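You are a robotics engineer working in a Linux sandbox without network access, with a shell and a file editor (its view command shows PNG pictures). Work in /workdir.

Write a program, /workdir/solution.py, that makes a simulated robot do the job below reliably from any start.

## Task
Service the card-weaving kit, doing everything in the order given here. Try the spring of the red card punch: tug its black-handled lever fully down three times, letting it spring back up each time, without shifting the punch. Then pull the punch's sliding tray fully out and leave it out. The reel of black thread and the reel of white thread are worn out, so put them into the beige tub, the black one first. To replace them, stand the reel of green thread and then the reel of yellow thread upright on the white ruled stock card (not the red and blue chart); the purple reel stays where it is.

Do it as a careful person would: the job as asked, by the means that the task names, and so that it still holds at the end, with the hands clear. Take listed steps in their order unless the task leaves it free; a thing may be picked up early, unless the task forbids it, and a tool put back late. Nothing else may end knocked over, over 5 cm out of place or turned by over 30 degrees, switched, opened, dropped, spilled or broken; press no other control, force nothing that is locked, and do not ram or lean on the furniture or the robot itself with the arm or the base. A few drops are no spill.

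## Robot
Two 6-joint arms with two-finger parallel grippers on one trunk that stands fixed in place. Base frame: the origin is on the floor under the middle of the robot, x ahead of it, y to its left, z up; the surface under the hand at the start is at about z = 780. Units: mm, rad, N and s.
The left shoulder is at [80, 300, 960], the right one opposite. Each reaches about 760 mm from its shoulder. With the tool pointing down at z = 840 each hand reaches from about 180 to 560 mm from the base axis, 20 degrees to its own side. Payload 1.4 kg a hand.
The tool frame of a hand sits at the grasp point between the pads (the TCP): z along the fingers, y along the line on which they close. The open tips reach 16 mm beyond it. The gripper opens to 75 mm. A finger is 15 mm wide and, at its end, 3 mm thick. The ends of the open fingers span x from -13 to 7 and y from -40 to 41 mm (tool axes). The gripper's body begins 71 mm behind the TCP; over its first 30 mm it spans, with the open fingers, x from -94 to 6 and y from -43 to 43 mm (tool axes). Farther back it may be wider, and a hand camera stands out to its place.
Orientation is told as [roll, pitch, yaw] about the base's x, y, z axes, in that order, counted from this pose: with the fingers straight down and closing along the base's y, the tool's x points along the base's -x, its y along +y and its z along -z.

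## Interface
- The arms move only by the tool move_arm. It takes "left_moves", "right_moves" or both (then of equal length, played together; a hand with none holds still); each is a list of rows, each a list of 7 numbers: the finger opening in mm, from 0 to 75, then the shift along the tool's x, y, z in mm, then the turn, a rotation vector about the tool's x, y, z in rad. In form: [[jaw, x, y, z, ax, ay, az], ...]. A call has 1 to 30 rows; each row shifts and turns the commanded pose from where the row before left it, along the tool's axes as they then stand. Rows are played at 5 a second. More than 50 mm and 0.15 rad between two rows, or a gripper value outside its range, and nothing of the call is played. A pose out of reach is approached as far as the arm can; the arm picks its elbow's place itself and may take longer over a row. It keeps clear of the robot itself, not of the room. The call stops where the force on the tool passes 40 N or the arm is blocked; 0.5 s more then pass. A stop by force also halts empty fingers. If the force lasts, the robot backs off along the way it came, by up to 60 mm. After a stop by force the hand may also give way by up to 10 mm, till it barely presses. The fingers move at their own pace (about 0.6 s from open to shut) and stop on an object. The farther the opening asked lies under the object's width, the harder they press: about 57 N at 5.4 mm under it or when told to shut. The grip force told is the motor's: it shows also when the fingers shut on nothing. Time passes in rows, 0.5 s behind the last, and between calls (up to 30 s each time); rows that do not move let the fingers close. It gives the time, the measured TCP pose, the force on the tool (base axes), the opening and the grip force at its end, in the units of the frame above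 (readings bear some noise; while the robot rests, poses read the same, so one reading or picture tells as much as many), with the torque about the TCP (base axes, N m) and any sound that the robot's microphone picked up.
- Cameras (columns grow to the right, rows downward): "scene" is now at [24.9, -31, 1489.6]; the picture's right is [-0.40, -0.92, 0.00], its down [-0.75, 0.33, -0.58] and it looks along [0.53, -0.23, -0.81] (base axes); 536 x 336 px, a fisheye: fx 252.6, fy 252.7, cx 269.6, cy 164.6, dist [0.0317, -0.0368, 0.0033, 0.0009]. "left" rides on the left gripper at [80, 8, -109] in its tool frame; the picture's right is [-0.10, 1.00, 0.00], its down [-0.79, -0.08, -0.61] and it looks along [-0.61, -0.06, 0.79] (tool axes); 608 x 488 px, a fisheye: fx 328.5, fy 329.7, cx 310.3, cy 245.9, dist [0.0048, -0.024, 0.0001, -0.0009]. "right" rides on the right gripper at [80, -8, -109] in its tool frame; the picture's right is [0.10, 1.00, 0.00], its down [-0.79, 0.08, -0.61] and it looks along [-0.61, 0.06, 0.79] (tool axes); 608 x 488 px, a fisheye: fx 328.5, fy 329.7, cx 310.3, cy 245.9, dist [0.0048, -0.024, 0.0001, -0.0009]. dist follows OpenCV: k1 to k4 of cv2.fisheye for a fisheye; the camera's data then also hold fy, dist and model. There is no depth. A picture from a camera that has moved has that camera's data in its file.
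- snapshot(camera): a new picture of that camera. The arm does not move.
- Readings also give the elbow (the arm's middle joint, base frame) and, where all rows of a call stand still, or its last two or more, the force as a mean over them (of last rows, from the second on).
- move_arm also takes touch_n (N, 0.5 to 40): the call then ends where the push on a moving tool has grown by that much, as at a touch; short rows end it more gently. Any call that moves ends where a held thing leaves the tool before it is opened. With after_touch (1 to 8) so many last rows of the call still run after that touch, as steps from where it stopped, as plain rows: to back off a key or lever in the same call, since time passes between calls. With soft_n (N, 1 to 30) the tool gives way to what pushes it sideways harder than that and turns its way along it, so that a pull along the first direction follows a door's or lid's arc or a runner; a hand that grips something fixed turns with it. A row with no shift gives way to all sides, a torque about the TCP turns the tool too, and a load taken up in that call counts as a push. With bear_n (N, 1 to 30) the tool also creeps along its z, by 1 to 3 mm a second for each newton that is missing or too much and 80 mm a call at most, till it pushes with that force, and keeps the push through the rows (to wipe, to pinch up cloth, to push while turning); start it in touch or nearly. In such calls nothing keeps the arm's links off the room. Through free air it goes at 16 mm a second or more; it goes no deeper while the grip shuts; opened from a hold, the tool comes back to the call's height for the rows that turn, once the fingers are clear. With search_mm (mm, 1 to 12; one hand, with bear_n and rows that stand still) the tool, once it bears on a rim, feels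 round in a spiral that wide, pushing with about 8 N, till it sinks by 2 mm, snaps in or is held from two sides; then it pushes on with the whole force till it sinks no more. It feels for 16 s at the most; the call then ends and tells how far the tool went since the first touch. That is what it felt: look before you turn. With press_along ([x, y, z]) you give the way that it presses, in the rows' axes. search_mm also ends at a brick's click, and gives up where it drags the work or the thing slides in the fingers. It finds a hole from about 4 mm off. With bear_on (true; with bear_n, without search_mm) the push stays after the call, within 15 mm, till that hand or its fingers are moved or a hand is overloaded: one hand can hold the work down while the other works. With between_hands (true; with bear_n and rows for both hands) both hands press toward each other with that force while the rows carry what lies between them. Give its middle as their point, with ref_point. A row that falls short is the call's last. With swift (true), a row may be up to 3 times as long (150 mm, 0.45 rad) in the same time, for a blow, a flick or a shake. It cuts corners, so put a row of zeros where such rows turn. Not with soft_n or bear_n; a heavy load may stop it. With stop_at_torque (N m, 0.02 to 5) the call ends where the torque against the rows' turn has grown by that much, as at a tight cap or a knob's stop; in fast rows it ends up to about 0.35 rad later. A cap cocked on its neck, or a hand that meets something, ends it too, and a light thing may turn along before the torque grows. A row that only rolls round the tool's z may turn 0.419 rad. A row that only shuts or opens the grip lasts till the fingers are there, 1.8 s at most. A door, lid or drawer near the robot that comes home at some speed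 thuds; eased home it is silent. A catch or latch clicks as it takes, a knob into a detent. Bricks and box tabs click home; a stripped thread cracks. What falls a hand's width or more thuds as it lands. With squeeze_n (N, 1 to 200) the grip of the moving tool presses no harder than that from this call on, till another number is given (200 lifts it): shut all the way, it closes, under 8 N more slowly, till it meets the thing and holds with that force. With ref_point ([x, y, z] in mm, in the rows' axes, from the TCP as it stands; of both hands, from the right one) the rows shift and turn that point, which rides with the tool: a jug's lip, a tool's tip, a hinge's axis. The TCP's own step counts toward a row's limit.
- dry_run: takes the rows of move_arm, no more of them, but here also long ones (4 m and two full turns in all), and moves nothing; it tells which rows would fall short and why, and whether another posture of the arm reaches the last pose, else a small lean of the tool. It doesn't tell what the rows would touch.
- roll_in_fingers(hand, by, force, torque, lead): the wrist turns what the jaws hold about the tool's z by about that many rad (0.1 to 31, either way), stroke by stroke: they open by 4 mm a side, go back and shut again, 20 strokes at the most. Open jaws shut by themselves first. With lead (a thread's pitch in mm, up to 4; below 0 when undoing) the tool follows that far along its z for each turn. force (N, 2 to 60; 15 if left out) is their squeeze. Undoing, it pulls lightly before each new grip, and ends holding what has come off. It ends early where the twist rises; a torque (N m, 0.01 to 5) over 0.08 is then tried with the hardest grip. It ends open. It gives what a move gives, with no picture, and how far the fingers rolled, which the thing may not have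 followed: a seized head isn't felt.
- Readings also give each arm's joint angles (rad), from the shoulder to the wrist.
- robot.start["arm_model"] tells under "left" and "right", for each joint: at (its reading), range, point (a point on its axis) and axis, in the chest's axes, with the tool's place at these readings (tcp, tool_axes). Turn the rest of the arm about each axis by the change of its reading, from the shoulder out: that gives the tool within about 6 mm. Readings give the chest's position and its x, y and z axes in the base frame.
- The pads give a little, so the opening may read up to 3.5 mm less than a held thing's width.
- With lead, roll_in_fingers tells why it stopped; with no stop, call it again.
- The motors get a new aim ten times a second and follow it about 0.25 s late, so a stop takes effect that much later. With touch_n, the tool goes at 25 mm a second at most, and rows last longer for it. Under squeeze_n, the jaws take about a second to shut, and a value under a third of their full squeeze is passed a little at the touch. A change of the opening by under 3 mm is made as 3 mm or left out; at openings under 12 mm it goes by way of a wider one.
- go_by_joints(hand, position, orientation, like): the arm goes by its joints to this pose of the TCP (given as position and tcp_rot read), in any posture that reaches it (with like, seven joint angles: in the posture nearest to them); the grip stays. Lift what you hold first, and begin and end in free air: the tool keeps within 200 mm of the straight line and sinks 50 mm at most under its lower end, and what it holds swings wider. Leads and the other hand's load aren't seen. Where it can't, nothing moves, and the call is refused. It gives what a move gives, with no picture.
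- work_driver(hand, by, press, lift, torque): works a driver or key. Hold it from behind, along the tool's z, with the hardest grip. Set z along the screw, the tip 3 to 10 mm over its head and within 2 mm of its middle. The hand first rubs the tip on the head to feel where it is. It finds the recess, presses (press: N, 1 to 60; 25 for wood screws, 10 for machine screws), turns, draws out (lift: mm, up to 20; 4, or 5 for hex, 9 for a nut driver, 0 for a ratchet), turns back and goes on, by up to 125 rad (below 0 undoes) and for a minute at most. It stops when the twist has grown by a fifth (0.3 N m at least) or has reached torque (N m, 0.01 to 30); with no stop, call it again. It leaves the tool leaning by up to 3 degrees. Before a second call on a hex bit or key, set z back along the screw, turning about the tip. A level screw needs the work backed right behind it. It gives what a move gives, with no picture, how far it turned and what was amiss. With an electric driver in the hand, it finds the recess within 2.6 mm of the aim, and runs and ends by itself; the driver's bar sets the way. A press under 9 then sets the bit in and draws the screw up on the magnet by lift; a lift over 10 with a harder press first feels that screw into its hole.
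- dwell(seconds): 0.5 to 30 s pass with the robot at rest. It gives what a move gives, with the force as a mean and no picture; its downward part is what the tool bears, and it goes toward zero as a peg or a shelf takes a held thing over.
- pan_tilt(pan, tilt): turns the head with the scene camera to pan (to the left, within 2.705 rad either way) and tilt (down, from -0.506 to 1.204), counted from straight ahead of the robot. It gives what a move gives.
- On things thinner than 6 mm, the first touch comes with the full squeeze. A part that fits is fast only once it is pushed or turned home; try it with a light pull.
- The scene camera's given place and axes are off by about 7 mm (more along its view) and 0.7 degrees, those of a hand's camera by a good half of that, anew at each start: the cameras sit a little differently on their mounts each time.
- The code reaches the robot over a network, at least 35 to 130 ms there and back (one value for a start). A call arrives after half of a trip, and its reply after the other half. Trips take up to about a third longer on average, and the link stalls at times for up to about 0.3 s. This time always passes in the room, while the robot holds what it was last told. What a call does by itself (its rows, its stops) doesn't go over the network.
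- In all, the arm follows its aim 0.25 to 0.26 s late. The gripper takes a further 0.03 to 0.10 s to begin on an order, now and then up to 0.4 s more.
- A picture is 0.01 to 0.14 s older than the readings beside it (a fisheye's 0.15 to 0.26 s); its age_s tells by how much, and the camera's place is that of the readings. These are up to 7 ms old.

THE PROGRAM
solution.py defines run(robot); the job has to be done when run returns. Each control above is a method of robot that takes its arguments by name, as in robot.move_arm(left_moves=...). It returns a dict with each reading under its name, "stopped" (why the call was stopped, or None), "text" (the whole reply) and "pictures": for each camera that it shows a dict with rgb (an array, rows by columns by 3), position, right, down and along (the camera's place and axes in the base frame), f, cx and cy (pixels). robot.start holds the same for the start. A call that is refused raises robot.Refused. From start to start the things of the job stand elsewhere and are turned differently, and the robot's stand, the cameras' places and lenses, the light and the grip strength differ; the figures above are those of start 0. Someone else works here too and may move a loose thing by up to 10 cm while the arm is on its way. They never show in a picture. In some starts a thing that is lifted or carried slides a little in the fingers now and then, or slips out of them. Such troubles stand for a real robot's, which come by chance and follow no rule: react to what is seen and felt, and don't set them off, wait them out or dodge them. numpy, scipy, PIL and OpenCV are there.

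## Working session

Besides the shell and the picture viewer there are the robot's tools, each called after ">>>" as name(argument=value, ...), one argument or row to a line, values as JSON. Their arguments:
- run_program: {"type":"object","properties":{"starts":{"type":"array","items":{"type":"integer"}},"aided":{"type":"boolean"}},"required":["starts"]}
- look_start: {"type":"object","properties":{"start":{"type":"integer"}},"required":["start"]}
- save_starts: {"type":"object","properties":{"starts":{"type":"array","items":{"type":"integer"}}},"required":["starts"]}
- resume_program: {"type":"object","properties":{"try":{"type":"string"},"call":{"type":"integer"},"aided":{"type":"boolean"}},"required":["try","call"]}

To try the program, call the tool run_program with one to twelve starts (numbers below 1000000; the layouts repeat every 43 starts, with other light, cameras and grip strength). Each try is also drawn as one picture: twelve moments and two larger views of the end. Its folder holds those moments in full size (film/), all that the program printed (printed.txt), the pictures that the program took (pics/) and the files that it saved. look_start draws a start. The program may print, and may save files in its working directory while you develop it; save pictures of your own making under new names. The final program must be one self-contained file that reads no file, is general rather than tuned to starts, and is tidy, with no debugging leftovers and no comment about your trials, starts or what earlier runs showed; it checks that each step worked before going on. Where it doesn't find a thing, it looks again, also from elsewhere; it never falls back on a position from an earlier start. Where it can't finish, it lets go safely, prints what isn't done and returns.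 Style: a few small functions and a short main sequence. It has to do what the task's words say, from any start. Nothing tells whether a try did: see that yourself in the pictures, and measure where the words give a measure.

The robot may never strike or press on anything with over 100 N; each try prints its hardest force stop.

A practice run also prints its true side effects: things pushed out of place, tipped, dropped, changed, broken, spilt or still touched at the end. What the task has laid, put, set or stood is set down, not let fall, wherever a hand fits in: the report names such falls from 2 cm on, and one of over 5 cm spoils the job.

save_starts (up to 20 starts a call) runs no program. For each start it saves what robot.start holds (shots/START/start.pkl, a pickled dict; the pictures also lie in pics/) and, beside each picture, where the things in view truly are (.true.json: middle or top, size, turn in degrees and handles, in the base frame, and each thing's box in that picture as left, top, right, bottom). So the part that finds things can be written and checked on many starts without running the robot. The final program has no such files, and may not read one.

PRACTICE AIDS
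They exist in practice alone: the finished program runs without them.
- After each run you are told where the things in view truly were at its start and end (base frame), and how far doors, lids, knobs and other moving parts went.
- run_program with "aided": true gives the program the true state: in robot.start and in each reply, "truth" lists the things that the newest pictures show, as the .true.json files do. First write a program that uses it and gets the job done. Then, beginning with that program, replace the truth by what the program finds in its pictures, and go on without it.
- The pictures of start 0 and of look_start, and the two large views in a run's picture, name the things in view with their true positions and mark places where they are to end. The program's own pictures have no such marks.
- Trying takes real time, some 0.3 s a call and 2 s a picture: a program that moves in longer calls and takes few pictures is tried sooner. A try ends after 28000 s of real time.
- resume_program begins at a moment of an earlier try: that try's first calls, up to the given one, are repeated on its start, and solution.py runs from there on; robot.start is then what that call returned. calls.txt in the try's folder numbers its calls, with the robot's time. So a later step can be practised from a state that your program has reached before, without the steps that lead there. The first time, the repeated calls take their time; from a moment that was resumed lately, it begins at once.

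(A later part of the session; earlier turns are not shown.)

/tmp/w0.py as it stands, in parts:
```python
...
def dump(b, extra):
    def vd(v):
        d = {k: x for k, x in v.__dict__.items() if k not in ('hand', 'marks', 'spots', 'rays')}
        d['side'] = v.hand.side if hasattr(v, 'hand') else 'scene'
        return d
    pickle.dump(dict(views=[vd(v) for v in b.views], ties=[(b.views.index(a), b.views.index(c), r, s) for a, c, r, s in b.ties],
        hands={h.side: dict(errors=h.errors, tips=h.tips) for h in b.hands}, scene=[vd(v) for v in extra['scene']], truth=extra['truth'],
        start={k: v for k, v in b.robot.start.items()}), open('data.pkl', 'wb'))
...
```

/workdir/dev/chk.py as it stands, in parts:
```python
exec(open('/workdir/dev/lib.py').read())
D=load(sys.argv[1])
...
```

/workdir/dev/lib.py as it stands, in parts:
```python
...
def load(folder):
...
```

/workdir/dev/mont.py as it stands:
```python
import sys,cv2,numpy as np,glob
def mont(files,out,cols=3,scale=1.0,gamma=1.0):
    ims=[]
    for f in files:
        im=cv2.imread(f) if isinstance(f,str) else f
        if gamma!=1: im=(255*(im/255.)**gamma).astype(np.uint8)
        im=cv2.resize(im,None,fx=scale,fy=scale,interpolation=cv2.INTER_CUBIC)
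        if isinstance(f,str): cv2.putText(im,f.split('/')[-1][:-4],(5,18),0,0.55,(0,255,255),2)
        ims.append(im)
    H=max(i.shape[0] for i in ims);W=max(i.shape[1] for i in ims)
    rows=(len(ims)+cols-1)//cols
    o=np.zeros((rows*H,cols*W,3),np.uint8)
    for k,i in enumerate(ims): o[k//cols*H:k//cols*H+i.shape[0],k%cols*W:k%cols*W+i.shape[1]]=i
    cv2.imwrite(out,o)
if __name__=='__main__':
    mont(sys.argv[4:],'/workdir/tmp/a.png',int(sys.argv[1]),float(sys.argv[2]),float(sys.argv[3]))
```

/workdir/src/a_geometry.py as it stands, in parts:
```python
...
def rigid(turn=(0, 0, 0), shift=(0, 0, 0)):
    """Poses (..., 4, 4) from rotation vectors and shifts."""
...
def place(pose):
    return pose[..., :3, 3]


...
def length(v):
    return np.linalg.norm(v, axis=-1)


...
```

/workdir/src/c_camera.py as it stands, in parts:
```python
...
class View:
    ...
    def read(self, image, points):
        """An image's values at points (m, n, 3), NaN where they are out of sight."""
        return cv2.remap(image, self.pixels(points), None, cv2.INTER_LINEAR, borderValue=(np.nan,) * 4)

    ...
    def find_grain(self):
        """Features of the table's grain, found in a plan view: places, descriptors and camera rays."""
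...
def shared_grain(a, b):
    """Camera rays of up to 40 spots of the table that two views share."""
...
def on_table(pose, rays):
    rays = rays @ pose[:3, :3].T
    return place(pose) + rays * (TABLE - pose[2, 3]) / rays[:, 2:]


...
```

View /workdir/tmp/a.png

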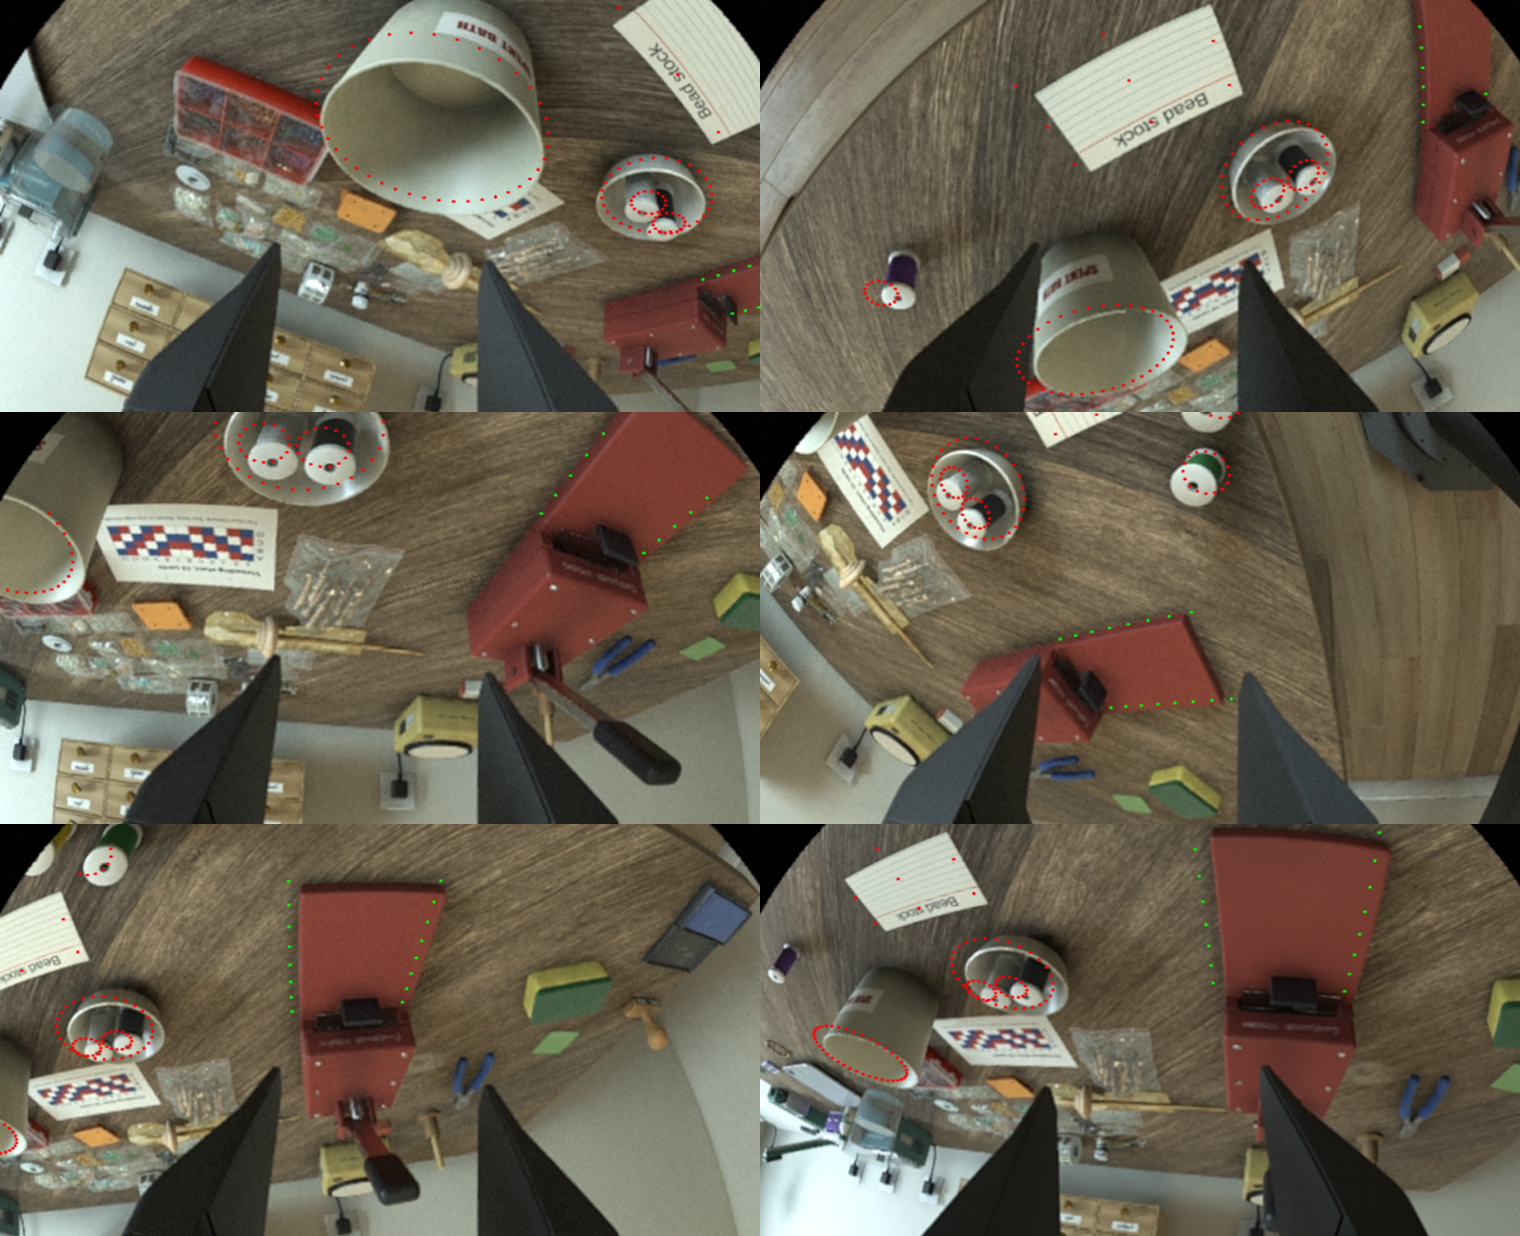

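```bash
cd /workdir; cat > dev/chk2.py <<'EOF'
exec(open('/workdir/dev/lib.py').read())
D=load(sys.argv[1])
for a,b,ra,rb in D.ties:
    p,q=on_table(a.pose,ra),on_table(b.pose,rb)
    print(D.views.index(a),D.views.index(b),len(ra),'mid',p.mean(0)[:2].round(),'sd',p.std(0)[:2].round(),'d',(p-q).mean(0)[:2],'sd',(p-q).std(0)[:2])
# free BA
V=D.views; P0=np.array([v.pose for v in V])
def f(x):
    P=P0@rigid(x.reshape(-1,6)[:,:3]*0.01,x.reshape(-1,6)[:,3:]*3)
    o=[x*0.3]
    for a,b,ra,rb in D.ties:
        pa,pb=P[V.index(a)],P[V.index(b)]
        here,there=on_table(pa,ra),on_table(pb,rb)
        spread=0.002*(length(here-place(pa))+length(there-place(pb)))
        ap=(here-there)[:,:2]/spread[:,None]
        o.append((ap/(1+length(ap)[:,None]**2)**.25).ravel())
    return np.concatenate(o)
x=least_squares(f,np.zeros(6*len(V)),max_nfev=30).x.reshape(-1,6)
for i,r in enumerate(x): print(i,np.degrees(r[:3]*.01),r[3:]*3)
P=P0@rigid(x[:,:3]*.01,x[:,3:]*3)
print(np.array([np.median(length(on_table(P[V.index(a)],ra)-on_table(P[V.index(b)],rb))) for a,b,ra,rb in D.ties]))
EOF
python3 dev/chk2.py runs/007_start4; cat dev/fitm2.py
```

```text
1 0 37 mid [ 325. -722.] sd [51. 74.] d [1.29 0.49] sd [0.44 0.72]
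2 0 36 mid [ 198. -673.] sd [67. 70.] d [ 0.36 -0.6 ] sd [0.82 0.77]
2 1 36 mid [ 355. -738.] sd [66. 50.] d [ 0.51 -1.52] sd [0.58 0.64]
3 2 35 mid [ 333. -687.] sd [99. 63.] d [-1.46  1.12] sd [0.44 0.66]
3 0 37 mid [ 267. -549.] sd [55. 87.] d [-0.    0.62] sd [0.6  0.52]
3 1 35 mid [ 346. -726.] sd [70. 41.] d [-1.36  0.14] sd [0.35 0.67]
4 2 33 mid [ 449. -718.] sd [88. 92.] d [-1.91 -1.15] sd [1.48 1.25]
4 3 33 mid [ 428. -753.] sd [53. 34.] d [-0.45 -2.86] sd [0.68 1.17]
4 1 30 mid [ 405. -767.] sd [50. 70.] d [-2.12 -2.37] sd [1.66 0.65]
5 2 36 mid [ 454. -679.] sd [67. 81.] d [ 1.11 -0.1 ] sd [0.91 0.59]
5 4 38 mid [ 516. -720.] sd [74. 62.] d [3.87 1.34] sd [0.9  0.75]
5 3 36 mid [ 421. -654.] sd [ 64. 166.] d [ 2.87 -1.3 ] sd [0.88 1.32]
5 1 33 mid [ 421. -731.] sd [44. 55.] d [ 2.03 -1.3 ] sd [1.02 0.54]
6 5 36 mid [ 474. -669.] sd [72. 73.] d [-1.55  2.09] sd [0.64 0.84]
6 4 37 mid [ 494. -673.] sd [80. 68.] d [1.38 3.75] sd [0.36 0.54]
6 2 33 mid [ 465. -666.] sd [59. 73.] d [-0.21  2.13] sd [0.93 0.68]
6 3 36 mid [ 411. -746.] sd [39. 28.] d [1.25 1.05] sd [0.51 0.76]
7 5 36 mid [ 441. -338.] sd [ 68. 102.] d [-0.05  0.58] sd [0.34 0.66]
7 2 39 mid [ 290. -620.] sd [68. 42.] d [-0.79 -0.32] sd [0.41 0.51]
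7 3 34 mid [ 267. -549.] sd [41. 77.] d [ 0.65 -0.9 ] sd [0.3  0.53]
0 [-0.02  0.45  0.49] [-1.73 -1.05 -0.27]
1 [-0.    0.17  0.43] [-1.3  -0.6  -0.04]
2 [0.21 0.26 0.33] [-1.69 -0.46  0.06]
3 [-0.21 -0.11  0.02] [1.01 0.59 0.92]
4 [0.2  0.62 0.07] [0.67 0.62 0.3 ]
5 [0.24 0.09 0.22] [-0.09  1.02  1.16]
6 [ 0.19  0.13 -0.05] [-0.75  0.94  1.29]
7 [-0.14 -0.14  0.04] [ 1.51 -0.99  1.74]
[0.45 0.41 0.33 0.32 0.29 0.49 0.41 0.53 0.4  0.4  0.77 0.26 0.34 0.43 0.27 0.47 0.5  0.4  0.42 0.41]
exec(open('fitm.py').read().split('for s in (0,2')[0])
for s in (0,2,5,9):
    st0=pickle.load(open(f'../shots/{s}/start.pkl','rb'))
    E,T=load(f'../runs/006_start{s}')
    pairs=pickle.load(open(f'../runs/006_start{s}/pairs.pkl','rb'))
    cnt=[sum(len(p[2]) for p in pairs if i in p[:2]) for i in range(len(E))]
    for side in ('right',):
        a=Arm(st0,side); D=[]; qprev=None
        for (cam,c,st),(p,R),n in zip(E,T,cnt):
            if cam!=side: continue
            q=np.array(st[side+'_joint angles'])[J]; tp=np.array(st[side+'_position']); tR=rpy2R(st[side+'_tcp_rot'])
            q,e=a.ik(tp,tR,q)
            if n>1500: D.append((q,tR.T@(c.p-tp),tR.T@c.R,p,R,grav(a,q),np.sign(q-qprev) if qprev is not None else 0*q))
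            qprev=q
        for name,use in (('off+mount',[1,1,0,0,0,0]),('+base',[1,1,0,0,0,1]),('+base+grav',[1,1,1,0,0,1]),('+base+gain',[1,1,0,1,0,1]),('+base+grav+lash',[1,1,1,0,1,1]),('all',[1,1,1,1,1,1])):
            sg=np.r_[[0.06]*6,[3]*3,[0.01]*3,[0.01]*6,[0.02]*6,[0.01]*6,[20]*3,[0.02]*3]*np.repeat(use,6)
            def f(x,raw=False):
                x_=x*sg;o=[]
                for q,mp,mR,p,R,tau,dr in D:
                    tp,tR=a.fk(q+x_[:6]+x_[12:18]*tau+x_[18:24]*(q-a.at)+x_[24:30]*dr)
                    B=rv(x_[33:]); tp=B@(tp-a.pt[0])+a.pt[0]+x_[30:33]; tR=B@tR
                    cp=tp+tR@(mp+x_[6:9]); cR=tR@rv(x_[9:12])@mR
                    w=logr(cR@R.T); o.append(np.r_[cp-p+np.cross(w,tp-cp),w])
                o=np.array(o)
                if raw: return o
                return np.r_[(o/np.r_[[.7]*3,[0.002]*3]).ravel(),x]
            r=least_squares(f,np.zeros(36),loss='soft_l1'); o=f(r.x,True); x=r.x*sg
            print(s,len(D),name,'rms',o[:,:3].std(0),np.degrees(o[:,3:].std(0)))
            if name in('+base','+base+grav+lash'): print('    off',np.degrees(x[:6]),'mount',x[6:9],np.degrees(x[9:12]),'base',x[30:33],np.degrees(x[33:]),*(('grav',np.degrees(x[13:18]),'lash',np.degrees(x[24:30])) if name!='+base' else ()))
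```

>>> run_program(
  starts=[1,3,7,11,14,19,20,24,28,31],
  aided=true,
)

```text
start 1: the program ran to its end; ended at 88 s after 60 calls; force stops 0; side effects: none; picture: runs/008_start1/film.png
truly, at the start (base frame, mm): card punch lever middle [617.0, 210.0, 932.0], turned to -0.0 degrees (shut 0.0, open 36.0); card punch tray middle [609.0, 210.0, 801.0], slid to 0.0 (shut 0.0, open 120.0); thread spool middle [540.0, -4.0, 805.0], turned -90.0 degrees; waste tub middle [533.0, -165.0, 828.0], turned 112.0 degrees; thread spool middle [540.0, -36.0, 805.0], turned -90.0 degrees; thread spool middle [343.0, -11.0, 801.0], turned 29.0 degrees; pasteboard stock card middle [400.0, -10.0, 780.0], turned -90.0 degrees; thread spool middle [356.0, -104.0, 801.0], turned 165.0 degrees; thread spool middle [430.0, -320.0, 801.0], turned -90.0 degrees; sponge middle [550.0, 450.0, 796.0]; card punch middle [580.0, 210.0, 827.0], turned -90.0 degrees; card punch ram middle [679.0, 210.0, 839.0], slid to -0.0 (shut 0.0, open 10.0); ink pad middle [420.0, 600.0, 788.0], turned -90.0 degrees; bead dish middle [540.0, -20.0, 796.0], turned -90.0 degrees; bead box lid middle [721.0, -327.0, 805.0], turned to -0.0 degrees (shut 0.0, open 170.0); red bead box middle [721.0, -330.0, 792.0], turned -91.0 degrees
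truly, at the end (base frame, mm): card punch lever middle [617.0, 210.0, 932.0], turned to -0.0 degrees (shut 0.0, open 36.0); card punch tray middle [609.0, 210.0, 801.0], slid to 0.0 (shut 0.0, open 120.0); thread spool middle [540.0, -4.0, 805.0], turned -90.0 degrees; waste tub middle [533.0, -165.0, 828.0], turned 112.0 degrees; thread spool middle [540.0, -36.0, 805.0], turned -90.0 degrees; thread spool middle [343.0, -11.0, 801.0], turned 29.0 degrees; pasteboard stock card middle [400.0, -10.0, 780.0], turned -90.0 degrees; thread spool middle [356.0, -104.0, 801.0], turned 165.0 degrees; thread spool middle [430.0, -320.0, 801.0], turned -90.0 degrees; ink pad middle [420.0, 600.0, 788.0], turned -90.0 degrees; sponge middle [550.0, 450.0, 796.0]; rubber stamp middle [580.0, 620.0, 819.0], turned -90.0 degrees; card punch middle [580.0, 210.0, 827.0], turned -90.0 degrees
truly, parts that move: card punch lever turns from 0 (shut) to 36 (open) degrees: -0 at the start, -0 to -0 on the way, -0 at the end; card punch tray slides from 0 (shut) to 120 (open) mm: 0 at the start, 0 to 0 on the way, 0 at the end; card punch ram slides from 0 (shut) to 10 (open) mm: -0 at the start, -0 to -0 on the way, -0 at the end; bead box lid turns from 0 (shut) to 170 (open) degrees: -0 at the start, -0 to -0 on the way, -0 at the end
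ties 46 cpu 9

start 3: the program ran to its end; ended at 87 s after 60 calls; force stops 0; side effects: none; picture: runs/008_start3/film.png
truly, at the start (base frame, mm): card punch lever middle [617.0, 110.0, 932.0], turned to -0.0 degrees (shut 0.0, open 36.0); card punch tray middle [609.0, 110.0, 801.0], slid to 0.0 (shut 0.0, open 120.0); thread spool middle [540.0, -104.0, 805.0], turned -90.0 degrees; waste tub middle [588.0, -263.0, 828.0], turned -85.0 degrees; thread spool middle [540.0, -136.0, 805.0], turned -90.0 degrees; thread spool middle [342.0, -46.0, 801.0], turned 175.0 degrees; pasteboard stock card middle [378.0, -107.0, 780.0], turned -173.0 degrees; thread spool middle [487.0, -236.0, 801.0], turned 22.0 degrees; thread spool middle [430.0, -420.0, 801.0], turned -90.0 degrees; sponge middle [550.0, 350.0, 796.0]; ink pad middle [420.0, 500.0, 788.0], turned -90.0 degrees; bead dish middle [540.0, -120.0, 796.0], turned -90.0 degrees; rubber stamp middle [580.0, 520.0, 819.0], turned -90.0 degrees; card punch middle [580.0, 110.0, 827.0], turned -90.0 degrees; threading chart middle [683.0, -230.0, 780.0], its own corners [[627.0, -140.0, 780.0], [621.0, -315.0, 780.0], [739.0, -320.0, 780.0], [745.0, -144.0, 780.0]], 100% lying open; green card blank middle [690.0, 425.0, 780.0], turned -95.0 degrees
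truly, at the end (base frame, mm): card punch lever middle [617.0, 110.0, 932.0], turned to -0.0 degrees (shut 0.0, open 36.0); card punch tray middle [609.0, 110.0, 801.0], slid to 0.0 (shut 0.0, open 120.0); thread spool middle [540.0, -104.0, 805.0], turned -90.0 degrees; waste tub middle [588.0, -263.0, 828.0], turned -85.0 degrees; thread spool middle [540.0, -136.0, 805.0], turned -90.0 degrees; thread spool middle [342.0, -46.0, 801.0], turned 175.0 degrees; pasteboard stock card middle [378.0, -107.0, 780.0], turned -173.0 degrees; thread spool middle [487.0, -236.0, 801.0], turned 22.0 degrees; thread spool middle [430.0, -420.0, 801.0], turned -90.0 degrees; ink pad middle [420.0, 500.0, 788.0], turned -90.0 degrees; sponge middle [550.0, 350.0, 796.0]; rubber stamp middle [580.0, 520.0, 819.0], turned -90.0 degrees; bead dish middle [540.0, -120.0, 796.0], turned -90.0 degrees
truly, parts that move: card punch lever turns from 0 (shut) to 36 (open) degrees: -0 at the start, -0 to -0 on the way, -0 at the end; card punch tray slides from 0 (shut) to 120 (open) mm: 0 at the start, 0 to 0 on the way, 0 at the end; card punch ram slides from 0 (shut) to 10 (open) mm: -0 at the start, -0 to -0 on the way, -0 at the end; bead box lid turns from 0 (shut) to 170 (open) degrees: -0 at the start, -0 to -0 on the way, -0 at the end
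ties 48 cpu 10

start 7: the program ran to its end; ended at 90 s after 60 calls; force stops 0; side effects: none; picture: runs/008_start7/film.png
truly, at the start (base frame, mm): card punch lever middle [667.0, 110.0, 932.0], turned to -0.0 degrees (shut 0.0, open 36.0); card punch tray middle [659.0, 110.0, 801.0], slid to 0.0 (shut 0.0, open 120.0); thread spool middle [590.0, -104.0, 805.0], turned -90.0 degrees; waste tub middle [614.0, -379.0, 828.0], turned 73.0 degrees; thread spool middle [590.0, -136.0, 805.0], turned -90.0 degrees; thread spool middle [583.0, -9.0, 801.0], turned 60.0 degrees; pasteboard stock card middle [443.0, -124.0, 780.0], turned 42.0 degrees; thread spool middle [390.0, -274.0, 801.0], turned 94.0 degrees; thread spool middle [480.0, -420.0, 801.0], turned -90.0 degrees; sponge middle [600.0, 350.0, 796.0]; ink pad middle [470.0, 500.0, 788.0], turned -90.0 degrees; bead dish middle [590.0, -120.0, 796.0], turned -90.0 degrees; rubber stamp middle [630.0, 520.0, 819.0], turned -90.0 degrees; card punch middle [630.0, 110.0, 827.0], turned -90.0 degrees; threading chart middle [733.0, -230.0, 780.0], its own corners [[677.0, -140.0, 780.0], [671.0, -315.0, 780.0], [789.0, -320.0, 780.0], [795.0, -144.0, 780.0]], 100% lying open; green card blank middle [740.0, 425.0, 780.0], turned -95.0 degrees
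truly, at the end (base frame, mm): card punch lever middle [667.0, 110.0, 932.0], turned to -0.0 degrees (shut 0.0, open 36.0); card punch tray middle [659.0, 110.0, 801.0], slid to 0.0 (shut 0.0, open 120.0); thread spool middle [590.0, -104.0, 805.0], turned -90.0 degrees; waste tub middle [614.0, -379.0, 828.0], turned 73.0 degrees; thread spool middle [590.0, -136.0, 805.0], turned -90.0 degrees; thread spool middle [583.0, -9.0, 801.0], turned 60.0 degrees; pasteboard stock card middle [443.0, -124.0, 780.0], turned 42.0 degrees; thread spool middle [390.0, -274.0, 801.0], turned 94.0 degrees; thread spool middle [480.0, -420.0, 801.0], turned -90.0 degrees; ink pad middle [470.0, 500.0, 788.0], turned -90.0 degrees; sponge middle [600.0, 350.0, 796.0]; rubber stamp middle [630.0, 520.0, 819.0], turned -90.0 degrees
truly, parts that move: card punch lever turns from 0 (shut) to 36 (open) degrees: -0 at the start, -0 to -0 on the way, -0 at the end; card punch tray slides from 0 (shut) to 120 (open) mm: 0 at the start, 0 to 0 on the way, 0 at the end; card punch ram slides from 0 (shut) to 10 (open) mm: -0 at the start, -0 to -0 on the way, -0 at the end; bead box lid turns from 0 (shut) to 170 (open) degrees: -0 at the start, -0 to -0 on the way, -0 at the end
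ties 56 cpu 9

start 11: the program ran to its end; ended at 85 s after 60 calls; force stops 0; side effects: none; picture: runs/008_start11/film.png
truly, at the start (base frame, mm): card punch lever middle [717.0, 110.0, 932.0], turned to -0.0 degrees (shut 0.0, open 36.0); card punch tray middle [709.0, 110.0, 801.0], slid to 0.0 (shut 0.0, open 120.0); thread spool middle [640.0, -104.0, 805.0], turned -90.0 degrees; waste tub middle [658.0, -346.0, 828.0], turned -81.0 degrees; thread spool middle [640.0, -136.0, 805.0], turned -90.0 degrees; thread spool middle [489.0, 4.0, 801.0], turned 58.0 degrees; pasteboard stock card middle [499.0, -119.0, 780.0], turned -73.0 degrees; thread spool middle [502.0, -295.0, 801.0], turned 131.0 degrees; thread spool middle [530.0, -420.0, 801.0], turned -90.0 degrees; ink pad middle [520.0, 500.0, 788.0], turned -90.0 degrees; sponge middle [650.0, 350.0, 796.0]; bead dish middle [640.0, -120.0, 796.0], turned -90.0 degrees; rubber stamp middle [680.0, 520.0, 819.0], turned -90.0 degrees; card punch middle [680.0, 110.0, 827.0], turned -90.0 degrees; threading chart middle [783.0, -230.0, 780.0], its own corners [[727.0, -140.0, 780.0], [721.0, -315.0, 780.0], [839.0, -320.0, 780.0], [845.0, -144.0, 780.0]], 100% lying open; green card blank middle [790.0, 425.0, 780.0], turned -95.0 degrees
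truly, at the end (base frame, mm): card punch lever middle [717.0, 110.0, 932.0], turned to -0.0 degrees (shut 0.0, open 36.0); card punch tray middle [709.0, 110.0, 801.0], slid to 0.0 (shut 0.0, open 120.0); thread spool middle [640.0, -104.0, 805.0], turned -90.0 degrees; waste tub middle [658.0, -346.0, 828.0], turned -81.0 degrees; thread spool middle [640.0, -136.0, 805.0], turned -90.0 degrees; thread spool middle [489.0, 4.0, 801.0], turned 58.0 degrees; pasteboard stock card middle [499.0, -119.0, 780.0], turned -73.0 degrees; thread spool middle [502.0, -295.0, 801.0], turned 131.0 degrees; thread spool middle [530.0, -420.0, 801.0], turned -90.0 degrees; ink pad middle [520.0, 500.0, 788.0], turned -90.0 degrees; sponge middle [650.0, 350.0, 796.0]; rubber stamp middle [680.0, 520.0, 819.0], turned -90.0 degrees
truly, parts that move: card punch lever turns from 0 (shut) to 36 (open) degrees: -0 at the start, -0 to -0 on the way, -0 at the end; card punch tray slides from 0 (shut) to 120 (open) mm: 0 at the start, 0 to 0 on the way, 0 at the end; card punch ram slides from 0 (shut) to 10 (open) mm: -0 at the start, -0 to -0 on the way, -0 at the end; bead box lid turns from 0 (shut) to 170 (open) degrees: -0 at the start, -0 to -0 on the way, -0 at the end
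ties 57 cpu 9

start 14: the program ran to its end; ended at 85 s after 60 calls; force stops 0; side effects: none; picture: runs/008_start14/film.png
truly, at the start (base frame, mm): card punch lever middle [667.0, 60.0, 932.0], turned to -0.0 degrees (shut 0.0, open 36.0); card punch tray middle [659.0, 60.0, 801.0], slid to 0.0 (shut 0.0, open 120.0); thread spool middle [590.0, -154.0, 805.0], turned -90.0 degrees; waste tub middle [616.0, -337.0, 828.0], turned 150.0 degrees; thread spool middle [590.0, -186.0, 805.0], turned -90.0 degrees; thread spool middle [425.0, 32.0, 801.0], turned -35.0 degrees; pasteboard stock card middle [462.0, -88.0, 780.0], turned 111.0 degrees; thread spool middle [385.0, -252.0, 801.0], turned 103.0 degrees; ink pad middle [470.0, 450.0, 788.0], turned -90.0 degrees; thread spool middle [480.0, -470.0, 801.0], turned -90.0 degrees; sponge middle [600.0, 300.0, 796.0]; bead dish middle [590.0, -170.0, 796.0], turned -90.0 degrees; rubber stamp middle [630.0, 470.0, 819.0], turned -90.0 degrees; threading chart middle [733.0, -280.0, 780.0], its own corners [[677.0, -190.0, 780.0], [671.0, -365.0, 780.0], [789.0, -370.0, 780.0], [795.0, -194.0, 780.0]], 100% lying open; green card blank middle [740.0, 375.0, 780.0], turned -95.0 degrees; card punch middle [630.0, 60.0, 827.0], turned -90.0 degrees
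truly, at the end (base frame, mm): card punch lever middle [667.0, 60.0, 932.0], turned to -0.0 degrees (shut 0.0, open 36.0); card punch tray middle [659.0, 60.0, 801.0], slid to 0.0 (shut 0.0, open 120.0); thread spool middle [590.0, -154.0, 805.0], turned -90.0 degrees; waste tub middle [616.0, -337.0, 828.0], turned 150.0 degrees; thread spool middle [590.0, -186.0, 805.0], turned -90.0 degrees; thread spool middle [425.0, 32.0, 801.0], turned -35.0 degrees; pasteboard stock card middle [462.0, -88.0, 780.0], turned 111.0 degrees; thread spool middle [385.0, -252.0, 801.0], turned 103.0 degrees; ink pad middle [470.0, 450.0, 788.0], turned -90.0 degrees; thread spool middle [480.0, -470.0, 801.0], turned -90.0 degrees; sponge middle [600.0, 300.0, 796.0]; rubber stamp middle [630.0, 470.0, 819.0], turned -90.0 degrees; bead dish middle [590.0, -170.0, 796.0], turned -90.0 degrees
truly, parts that move: card punch lever turns from 0 (shut) to 36 (open) degrees: -0 at the start, -0 to -0 on the way, -0 at the end; card punch tray slides from 0 (shut) to 120 (open) mm: 0 at the start, 0 to 0 on the way, 0 at the end; card punch ram slides from 0 (shut) to 10 (open) mm: -0 at the start, -0 to -0 on the way, -0 at the end; bead box lid turns from 0 (shut) to 170 (open) degrees: -0 at the start, -0 to -0 on the way, -0 at the end
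ties 53 cpu 9

start 19: the program ran to its end; ended at 90 s after 60 calls; force stops 0; side effects: none; picture: runs/008_start19/film.png
truly, at the start (base frame, mm): card punch lever middle [567.0, 260.0, 932.0], turned to -0.0 degrees (shut 0.0, open 36.0); card punch tray middle [559.0, 260.0, 801.0], slid to 0.0 (shut 0.0, open 120.0); thread spool middle [490.0, 46.0, 805.0], turned -90.0 degrees; waste tub middle [518.0, -270.0, 828.0], turned -146.0 degrees; thread spool middle [490.0, 14.0, 805.0], turned -90.0 degrees; thread spool middle [300.0, 142.0, 801.0], turned 57.0 degrees; pasteboard stock card middle [345.0, 58.0, 780.0], turned 166.0 degrees; thread spool middle [381.0, -97.0, 801.0], turned -25.0 degrees; thread spool middle [380.0, -270.0, 801.0], turned -90.0 degrees; card punch middle [530.0, 260.0, 827.0], turned -90.0 degrees; card punch ram middle [629.0, 260.0, 839.0], slid to -0.0 (shut 0.0, open 10.0); sponge middle [500.0, 500.0, 796.0]; bead box lid middle [671.0, -277.0, 805.0], turned to -0.0 degrees (shut 0.0, open 170.0); red bead box middle [671.0, -280.0, 792.0], turned -91.0 degrees; bead dish middle [490.0, 30.0, 796.0], turned -90.0 degrees; threading chart middle [633.0, -80.0, 780.0], its own corners [[577.0, 10.0, 780.0], [571.0, -165.0, 780.0], [689.0, -170.0, 780.0], [695.0, 6.0, 780.0]], 100% lying open
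truly, at the end (base frame, mm): card punch lever middle [567.0, 260.0, 932.0], turned to -0.0 degrees (shut 0.0, open 36.0); card punch tray middle [559.0, 260.0, 801.0], slid to 0.0 (shut 0.0, open 120.0); thread spool middle [490.0, 46.0, 805.0], turned -90.0 degrees; waste tub middle [518.0, -270.0, 828.0], turned -146.0 degrees; thread spool middle [490.0, 14.0, 805.0], turned -90.0 degrees; thread spool middle [300.0, 142.0, 801.0], turned 57.0 degrees; pasteboard stock card middle [345.0, 58.0, 780.0], turned 166.0 degrees; thread spool middle [381.0, -97.0, 801.0], turned -25.0 degrees; thread spool middle [380.0, -270.0, 801.0], turned -90.0 degrees; sponge middle [500.0, 500.0, 796.0]; ink pad middle [370.0, 650.0, 788.0], turned -90.0 degrees; card punch middle [530.0, 260.0, 827.0], turned -90.0 degrees; card punch ram middle [629.0, 260.0, 839.0], slid to -0.0 (shut 0.0, open 10.0); rubber stamp middle [530.0, 670.0, 819.0], turned -90.0 degrees; green card blank middle [640.0, 575.0, 780.0], turned -95.0 degrees; brass bead bangle middle [575.0, -680.0, 783.0], turned -90.0 degrees
truly, parts that move: card punch lever turns from 0 (shut) to 36 (open) degrees: -0 at the start, -0 to -0 on the way, -0 at the end; card punch tray slides from 0 (shut) to 120 (open) mm: 0 at the start, 0 to 0 on the way, 0 at the end; card punch ram slides from 0 (shut) to 10 (open) mm: -0 at the start, -0 to -0 on the way, -0 at the end; bead box lid turns from 0 (shut) to 170 (open) degrees: -0 at the start, -0 to -0 on the way, -0 at the end
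ties 54 cpu 9

start 20: the program ran to its end; ended at 84 s after 60 calls; force stops 0; side effects: none; picture: runs/008_start20/film.png
truly, at the start (base frame, mm): card punch lever middle [767.0, 110.0, 932.0], turned to -0.0 degrees (shut 0.0, open 36.0); card punch tray middle [759.0, 110.0, 801.0], slid to 0.0 (shut 0.0, open 120.0); thread spool middle [690.0, -104.0, 805.0], turned -90.0 degrees; waste tub middle [708.0, -412.0, 828.0], turned -95.0 degrees; thread spool middle [690.0, -136.0, 805.0], turned -90.0 degrees; thread spool middle [511.0, -3.0, 801.0], turned 26.0 degrees; pasteboard stock card middle [539.0, -92.0, 780.0], turned 36.0 degrees; thread spool middle [489.0, -292.0, 801.0], turned -91.0 degrees; thread spool middle [580.0, -420.0, 801.0], turned -90.0 degrees; ink pad middle [570.0, 500.0, 788.0], turned -90.0 degrees; sponge middle [700.0, 350.0, 796.0]; bead dish middle [690.0, -120.0, 796.0], turned -90.0 degrees; rubber stamp middle [730.0, 520.0, 819.0], turned -90.0 degrees; card punch middle [730.0, 110.0, 827.0], turned -90.0 degrees
truly, at the end (base frame, mm): card punch lever middle [767.0, 110.0, 932.0], turned to -0.0 degrees (shut 0.0, open 36.0); card punch tray middle [759.0, 110.0, 801.0], slid to 0.0 (shut 0.0, open 120.0); thread spool middle [690.0, -104.0, 805.0], turned -90.0 degrees; waste tub middle [708.0, -412.0, 828.0], turned -95.0 degrees; thread spool middle [690.0, -136.0, 805.0], turned -90.0 degrees; thread spool middle [511.0, -3.0, 801.0], turned 26.0 degrees; pasteboard stock card middle [539.0, -92.0, 780.0], turned 36.0 degrees; thread spool middle [489.0, -292.0, 801.0], turned -91.0 degrees; ink pad middle [570.0, 500.0, 788.0], turned -90.0 degrees; thread spool middle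 [580.0, -420.0, 801.0], turned -90.0 degrees; sponge middle [700.0, 350.0, 796.0]
truly, parts that move: card punch lever turns from 0 (shut) to 36 (open) degrees: -0 at the start, -0 to -0 on the way, -0 at the end; card punch tray slides from 0 (shut) to 120 (open) mm: 0 at the start, 0 to 0 on the way, 0 at the end; bead box lid turns from 0 (shut) to 170 (open) degrees: -0 at the start, -0 to -0 on the way, -0 at the end; card punch ram slides from 0 (shut) to 10 (open) mm: -0 at the start, -0 to -0 on the way, -0 at the end
ties 54 cpu 9

start 24: the program ran to its end; ended at 90 s after 60 calls; force stops 0; side effects: none; picture: runs/008_start24/film.png
truly, at the start (base frame, mm): card punch lever middle [767.0, 60.0, 932.0], turned to -0.0 degrees (shut 0.0, open 36.0); card punch tray middle [759.0, 60.0, 801.0], slid to 0.0 (shut 0.0, open 120.0); thread spool middle [690.0, -154.0, 805.0], turned -90.0 degrees; waste tub middle [700.0, -418.0, 828.0], turned -2.0 degrees; thread spool middle [690.0, -186.0, 805.0], turned -90.0 degrees; thread spool middle [501.0, 82.0, 801.0], turned 134.0 degrees; pasteboard stock card middle [543.0, -139.0, 780.0], turned 140.0 degrees; thread spool middle [516.0, -355.0, 801.0], turned -166.0 degrees; ink pad middle [570.0, 450.0, 788.0], turned -90.0 degrees; thread spool middle [580.0, -470.0, 801.0], turned -90.0 degrees; sponge middle [700.0, 300.0, 796.0]; bead dish middle [690.0, -170.0, 796.0], turned -90.0 degrees; rubber stamp middle [730.0, 470.0, 819.0], turned -90.0 degrees; threading chart middle [833.0, -280.0, 780.0], its own corners [[777.0, -190.0, 780.0], [771.0, -365.0, 780.0], [889.0, -370.0, 780.0], [895.0, -194.0, 780.0]], 100% lying open
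truly, at the end (base frame, mm): card punch lever middle [767.0, 60.0, 932.0], turned to -0.0 degrees (shut 0.0, open 36.0); card punch tray middle [759.0, 60.0, 801.0], slid to 0.0 (shut 0.0, open 120.0); thread spool middle [690.0, -154.0, 805.0], turned -90.0 degrees; waste tub middle [700.0, -418.0, 828.0], turned -2.0 degrees; thread spool middle [690.0, -186.0, 805.0], turned -90.0 degrees; thread spool middle [501.0, 82.0, 801.0], turned 134.0 degrees; pasteboard stock card middle [543.0, -139.0, 780.0], turned 140.0 degrees; thread spool middle [516.0, -355.0, 801.0], turned -166.0 degrees; ink pad middle [570.0, 450.0, 788.0], turned -90.0 degrees; thread spool middle [580.0, -470.0, 801.0], turned -90.0 degrees
truly, parts that move: card punch lever turns from 0 (shut) to 36 (open) degrees: -0 at the start, -0 to -0 on the way, -0 at the end; card punch tray slides from 0 (shut) to 120 (open) mm: 0 at the start, 0 to 0 on the way, 0 at the end; bead box lid turns from 0 (shut) to 170 (open) degrees: -0 at the start, -0 to -0 on the way, -0 at the end; card punch ram slides from 0 (shut) to 10 (open) mm: -0 at the start, -0 to -0 on the way, -0 at the end
ties 59 cpu 9

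start 28: the program ran to its end; ended at 88 s after 60 calls; force stops 0; side effects: none; picture: runs/008_start28/film.png
truly, at the start (base frame, mm): card punch lever middle [667.0, 260.0, 932.0], turned to -0.0 degrees (shut 0.0, open 36.0); card punch tray middle [659.0, 260.0, 801.0], slid to 0.0 (shut 0.0, open 120.0); thread spool middle [590.0, 46.0, 805.0], turned -90.0 degrees; waste tub middle [604.0, -243.0, 828.0], turned -139.0 degrees; thread spool middle [590.0, 14.0, 805.0], turned -90.0 degrees; thread spool middle [384.0, 297.0, 801.0], turned -126.0 degrees; pasteboard stock card middle [452.0, 19.0, 780.0], turned -77.0 degrees; thread spool middle [510.0, -115.0, 801.0], turned -132.0 degrees; thread spool middle [480.0, -270.0, 801.0], turned -90.0 degrees; card punch middle [630.0, 260.0, 827.0], turned -90.0 degrees; sponge middle [600.0, 500.0, 796.0]; card punch ram middle [729.0, 260.0, 839.0], slid to -0.0 (shut 0.0, open 10.0); bead dish middle [590.0, 30.0, 796.0], turned -90.0 degrees; ink pad middle [470.0, 650.0, 788.0], turned -90.0 degrees; bead box lid middle [771.0, -277.0, 805.0], turned to -0.0 degrees (shut 0.0, open 170.0); red bead box middle [771.0, -280.0, 792.0], turned -91.0 degrees
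truly, at the end (base frame, mm): card punch lever middle [667.0, 260.0, 932.0], turned to -0.0 degrees (shut 0.0, open 36.0); card punch tray middle [659.0, 260.0, 801.0], slid to 0.0 (shut 0.0, open 120.0); thread spool middle [590.0, 46.0, 805.0], turned -90.0 degrees; waste tub middle [604.0, -243.0, 828.0], turned -139.0 degrees; thread spool middle [590.0, 14.0, 805.0], turned -90.0 degrees; thread spool middle [384.0, 297.0, 801.0], turned -126.0 degrees; pasteboard stock card middle [452.0, 19.0, 780.0], turned -77.0 degrees; thread spool middle [510.0, -115.0, 801.0], turned -132.0 degrees; thread spool middle [480.0, -270.0, 801.0], turned -90.0 degrees; ink pad middle [470.0, 650.0, 788.0], turned -90.0 degrees; sponge middle [600.0, 500.0, 796.0]; card punch middle [630.0, 260.0, 827.0], turned -90.0 degrees
truly, parts that move: card punch lever turns from 0 (shut) to 36 (open) degrees: -0 at the start, -0 to -0 on the way, -0 at the end; card punch tray slides from 0 (shut) to 120 (open) mm: 0 at the start, 0 to 0 on the way, 0 at the end; card punch ram slides from 0 (shut) to 10 (open) mm: -0 at the start, -0 to -0 on the way, -0 at the end; bead box lid turns from 0 (shut) to 170 (open) degrees: -0 at the start, -0 to -0 on the way, -0 at the end
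ties 53 cpu 9

start 31: the program ran to its end; ended at 88 s after 60 calls; force stops 0; side effects: none; picture: runs/008_start31/film.png
truly, at the start (base frame, mm): card punch lever middle [667.0, 110.0, 932.0], turned to -0.0 degrees (shut 0.0, open 36.0); card punch tray middle [659.0, 110.0, 801.0], slid to 0.0 (shut 0.0, open 120.0); thread spool middle [590.0, -104.0, 805.0], turned -90.0 degrees; waste tub middle [585.0, -315.0, 828.0], turned -76.0 degrees; thread spool middle [590.0, -136.0, 805.0], turned -90.0 degrees; thread spool middle [519.0, -30.0, 801.0], turned -34.0 degrees; pasteboard stock card middle [418.0, -107.0, 780.0], turned -107.0 degrees; thread spool middle [402.0, -301.0, 801.0], turned -56.0 degrees; thread spool middle [480.0, -420.0, 801.0], turned -90.0 degrees; sponge middle [600.0, 350.0, 796.0]; ink pad middle [470.0, 500.0, 788.0], turned -90.0 degrees; bead dish middle [590.0, -120.0, 796.0], turned -90.0 degrees; rubber stamp middle [630.0, 520.0, 819.0], turned -90.0 degrees; card punch middle [630.0, 110.0, 827.0], turned -90.0 degrees; threading chart middle [733.0, -230.0, 780.0], its own corners [[677.0, -140.0, 780.0], [671.0, -315.0, 780.0], [789.0, -320.0, 780.0], [795.0, -144.0, 780.0]], 100% lying open; green card blank middle [740.0, 425.0, 780.0], turned -95.0 degrees
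truly, at the end (base frame, mm): card punch lever middle [667.0, 110.0, 932.0], turned to -0.0 degrees (shut 0.0, open 36.0); card punch tray middle [659.0, 110.0, 801.0], slid to 0.0 (shut 0.0, open 120.0); thread spool middle [590.0, -104.0, 805.0], turned -90.0 degrees; waste tub middle [585.0, -315.0, 828.0], turned -76.0 degrees; thread spool middle [590.0, -136.0, 805.0], turned -90.0 degrees; thread spool middle [519.0, -30.0, 801.0], turned -34.0 degrees; pasteboard stock card middle [418.0, -107.0, 780.0], turned -107.0 degrees; thread spool middle [402.0, -301.0, 801.0], turned -56.0 degrees; thread spool middle [480.0, -420.0, 801.0], turned -90.0 degrees; ink pad middle [470.0, 500.0, 788.0], turned -90.0 degrees; sponge middle [600.0, 350.0, 796.0]; rubber stamp middle [630.0, 520.0, 819.0], turned -90.0 degrees
truly, parts that move: card punch lever turns from 0 (shut) to 36 (open) degrees: -0 at the start, -0 to -0 on the way, -0 at the end; card punch tray slides from 0 (shut) to 120 (open) mm: 0 at the start, 0 to 0 on the way, 0 at the end; card punch ram slides from 0 (shut) to 10 (open) mm: -0 at the start, -0 to -0 on the way, -0 at the end; bead box lid turns from 0 (shut) to 170 (open) degrees: -0 at the start, -0 to -0 on the way, -0 at the end
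ties 51 cpu 9
```

```bash
cd /workdir; cat > dev/freeba.py <<'EOF'
exec(open('/workdir/dev/lib.py').read())
from scipy.sparse import lil_matrix
for folder in sys.argv[1:]:
    D=load(folder); V=D.views
    for v in V: v.find_grain()
    ties=[]
    for i,a in enumerate(V):
        for j,b in enumerate(V[:i]):
            s=shared_grain(a,b)
            if s: ties.append((i,j,*s))
    P0=np.array([v.pose for v in V])
    def res(P,t):
        i,j,ra,rb=t; pa,pb=P[i],P[j]
        here,there=on_table(pa,ra),on_table(pb,rb)
        spread=0.001*(length(here-place(pa))+length(there-place(pb)))
        ap=(here-there)[:,:2]/spread[:,None]
        return (ap/(1+length(ap)[:,None]**2)**.25).ravel()
    def f(x):
        P=P0@rigid(x.reshape(-1,6)[:,:3]*0.01,x.reshape(-1,6)[:,3:]*3)
        sc=[300*(np.mean(P[:,2,3]-P0[:,2,3]))]
        return np.concatenate([x*0.2]+[res(P,t) for t in ties]+[sc])
    n=len(f(np.zeros(6*len(V)))); S=lil_matrix((n,6*len(V)),dtype=int); r=6*len(V); S[:r,:r]=np.eye(r)
    x=np.zeros(6*len(V))
    for it in range(12):
        r0=f(x); J=np.transpose([(f(x+1e-3*e)-r0)/1e-3 for e in np.eye(len(x))]); dx=-np.linalg.lstsq(J,r0,rcond=None)[0]; x+=dx
        if abs(dx).max()<0.01: break
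    x=x.reshape(-1,6); P=P0@rigid(x[:,:3]*.01,x[:,3:]*3)
    cnt=np.array([sum(i in t[:2] for t in ties) for i in range(len(V))])
    med=np.array([np.median(length(on_table(P[i],ra)-on_table(P[j],rb))) for i,j,ra,rb in ties])
    print(folder,it,len(ties),cnt,'med',np.median(med).round(2),med.max().round(2),'dev rms',np.degrees(x[:,:3]*.01).std(0),(x[:,3:]*3).std(0))
    pickle.dump((P,cnt),open(folder+'/free.pkl','wb'))
EOF
ls -d runs/007* runs/008* | xargs -P2 -n6 python3 dev/freeba.py
```

```text
runs/007_start0 7 66 [ 5  6  8  7  4 10 14  8  9 15  9  9  5  8  8  7] med 0.53 0.78 dev rms [0.21 0.27 0.34] [14.87 11.35 11.6 ]
runs/007_start4 6 23 [5 6 7 7 6 6 5 4] med 0.43 0.73 dev rms [0.43 0.43 0.46] [8.44 7.39 5.95]
runs/008_start1 6 58 [ 6  5  6  7  7 10 12  8  9  8 10  9  3  6  4  6] med 0.5 0.72 dev rms [0.33 0.67 0.46] [12.09  9.64 10.17]
runs/008_start11 7 73 [ 7  8  9  7  6 11 15 10 10 15 10  9  6  8  8  7] med 0.51 0.83 dev rms [0.3  0.4  0.36] [16.45 11.8  12.91]
runs/008_start14 6 72 [ 8  7  8  8  5 11 15  9 11 15  9  9  6  8  8  7] med 0.41 0.87 dev rms [0.23 0.42 0.4 ] [14.89 10.73 11.68]
runs/008_start19 6 68 [ 8  8 10  8  8 10 12  7 14 12 12  7  4  7  4  5] med 0.49 30.04 dev rms [0.3  0.42 0.47] [14.53 10.65 12.49]
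runs/008_start20 6 75 [ 7  9  9  8  9 10 14  8 13 14 10  8  8  7  8  8] med 0.49 1.01 dev rms [0.46 0.7  0.44] [17.54 12.7  13.67]
runs/008_start24 7 79 [ 7  8  9  7  9 12 15  9 11 15 11 10 10  9  8  8] med 0.65 45.4 dev rms [0.3  0.52 0.38] [19.4  13.66 13.62]
runs/008_start28 9 68 [ 7  8 10  8  8 11 14  7 12 10 10  9  2  8  6  6] med 0.45 39.73 dev rms [0.24 0.49 0.36] [13.28 10.5  10.98]
runs/008_start3 11 60 [ 3  1  7  7  6 10 12  9  9  9 11  8  6  7  8  7] med 0.49 0.73 dev rms [0.27 0.31 0.3 ] [11.57  8.    8.77]
runs/008_start31 6 69 [ 7  8  8  7  6 11 14  8  9 15  9  8  5  8  8  7] med 0.51 1.07 dev rms [0.29 0.45 0.38] [16.01 11.35 11.68]
runs/008_start7 7 75 [ 7  8  9  9  7 11 15 10 11 15 10  9  6  8  8  7] med 0.42 0.78 dev rms [0.36 0.54 0.4 ] [16.16 12.34 12.76]
```

```bash
cd /workdir; cat > /tmp/t.py <<'EOF'
exec(open('/workdir/dev/lib.py').read())
D=load('runs/007_start0'); P,c=pickle.load(open('runs/007_start0/free.pkl','rb'))
for v,p in zip(D.views,P): print(place(v.pose).round(),place(p)-place(v.pose))
EOF
python3 /tmp/t.py
```

```text
[ 289. -383. 1080.] [29.87 20.45  1.97]
[ 456. -410. 1026.] [33.3  22.59 -2.3 ]
[ 361. -241. 1039.] [26.66 23.37  1.12]
[ 306. -291. 1059.] [29.59 23.34  2.23]
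[ 450. -147. 1014.] [25.94 27.41 -0.37]
[ 340. -171. 1063.] [28.09 24.98  2.  ]
[ 313.   -6. 1042.] [23.55 23.84 -0.5 ]
[ 212.  -97. 1069.] [24.82 21.92  1.07]
[ 238.  142. 1081.] [17.78 19.65 -1.01]
[ 371.   40. 1024.] [21.42 21.52 -0.33]
[ 366.  230. 1038.] [16.11 23.53 -1.25]
[ 284.  212. 1062.] [17.21 23.24 -0.42]
[ 487.  274. 1013.] [17.31 28.41 -0.18]
[ 372.  301. 1062.] [16.31 25.03 -0.19]
[ 433.  458. 1040.] [12.04 26.63 -0.78]
[ 296.  427. 1071.] [11.77 24.66 -1.05]
```

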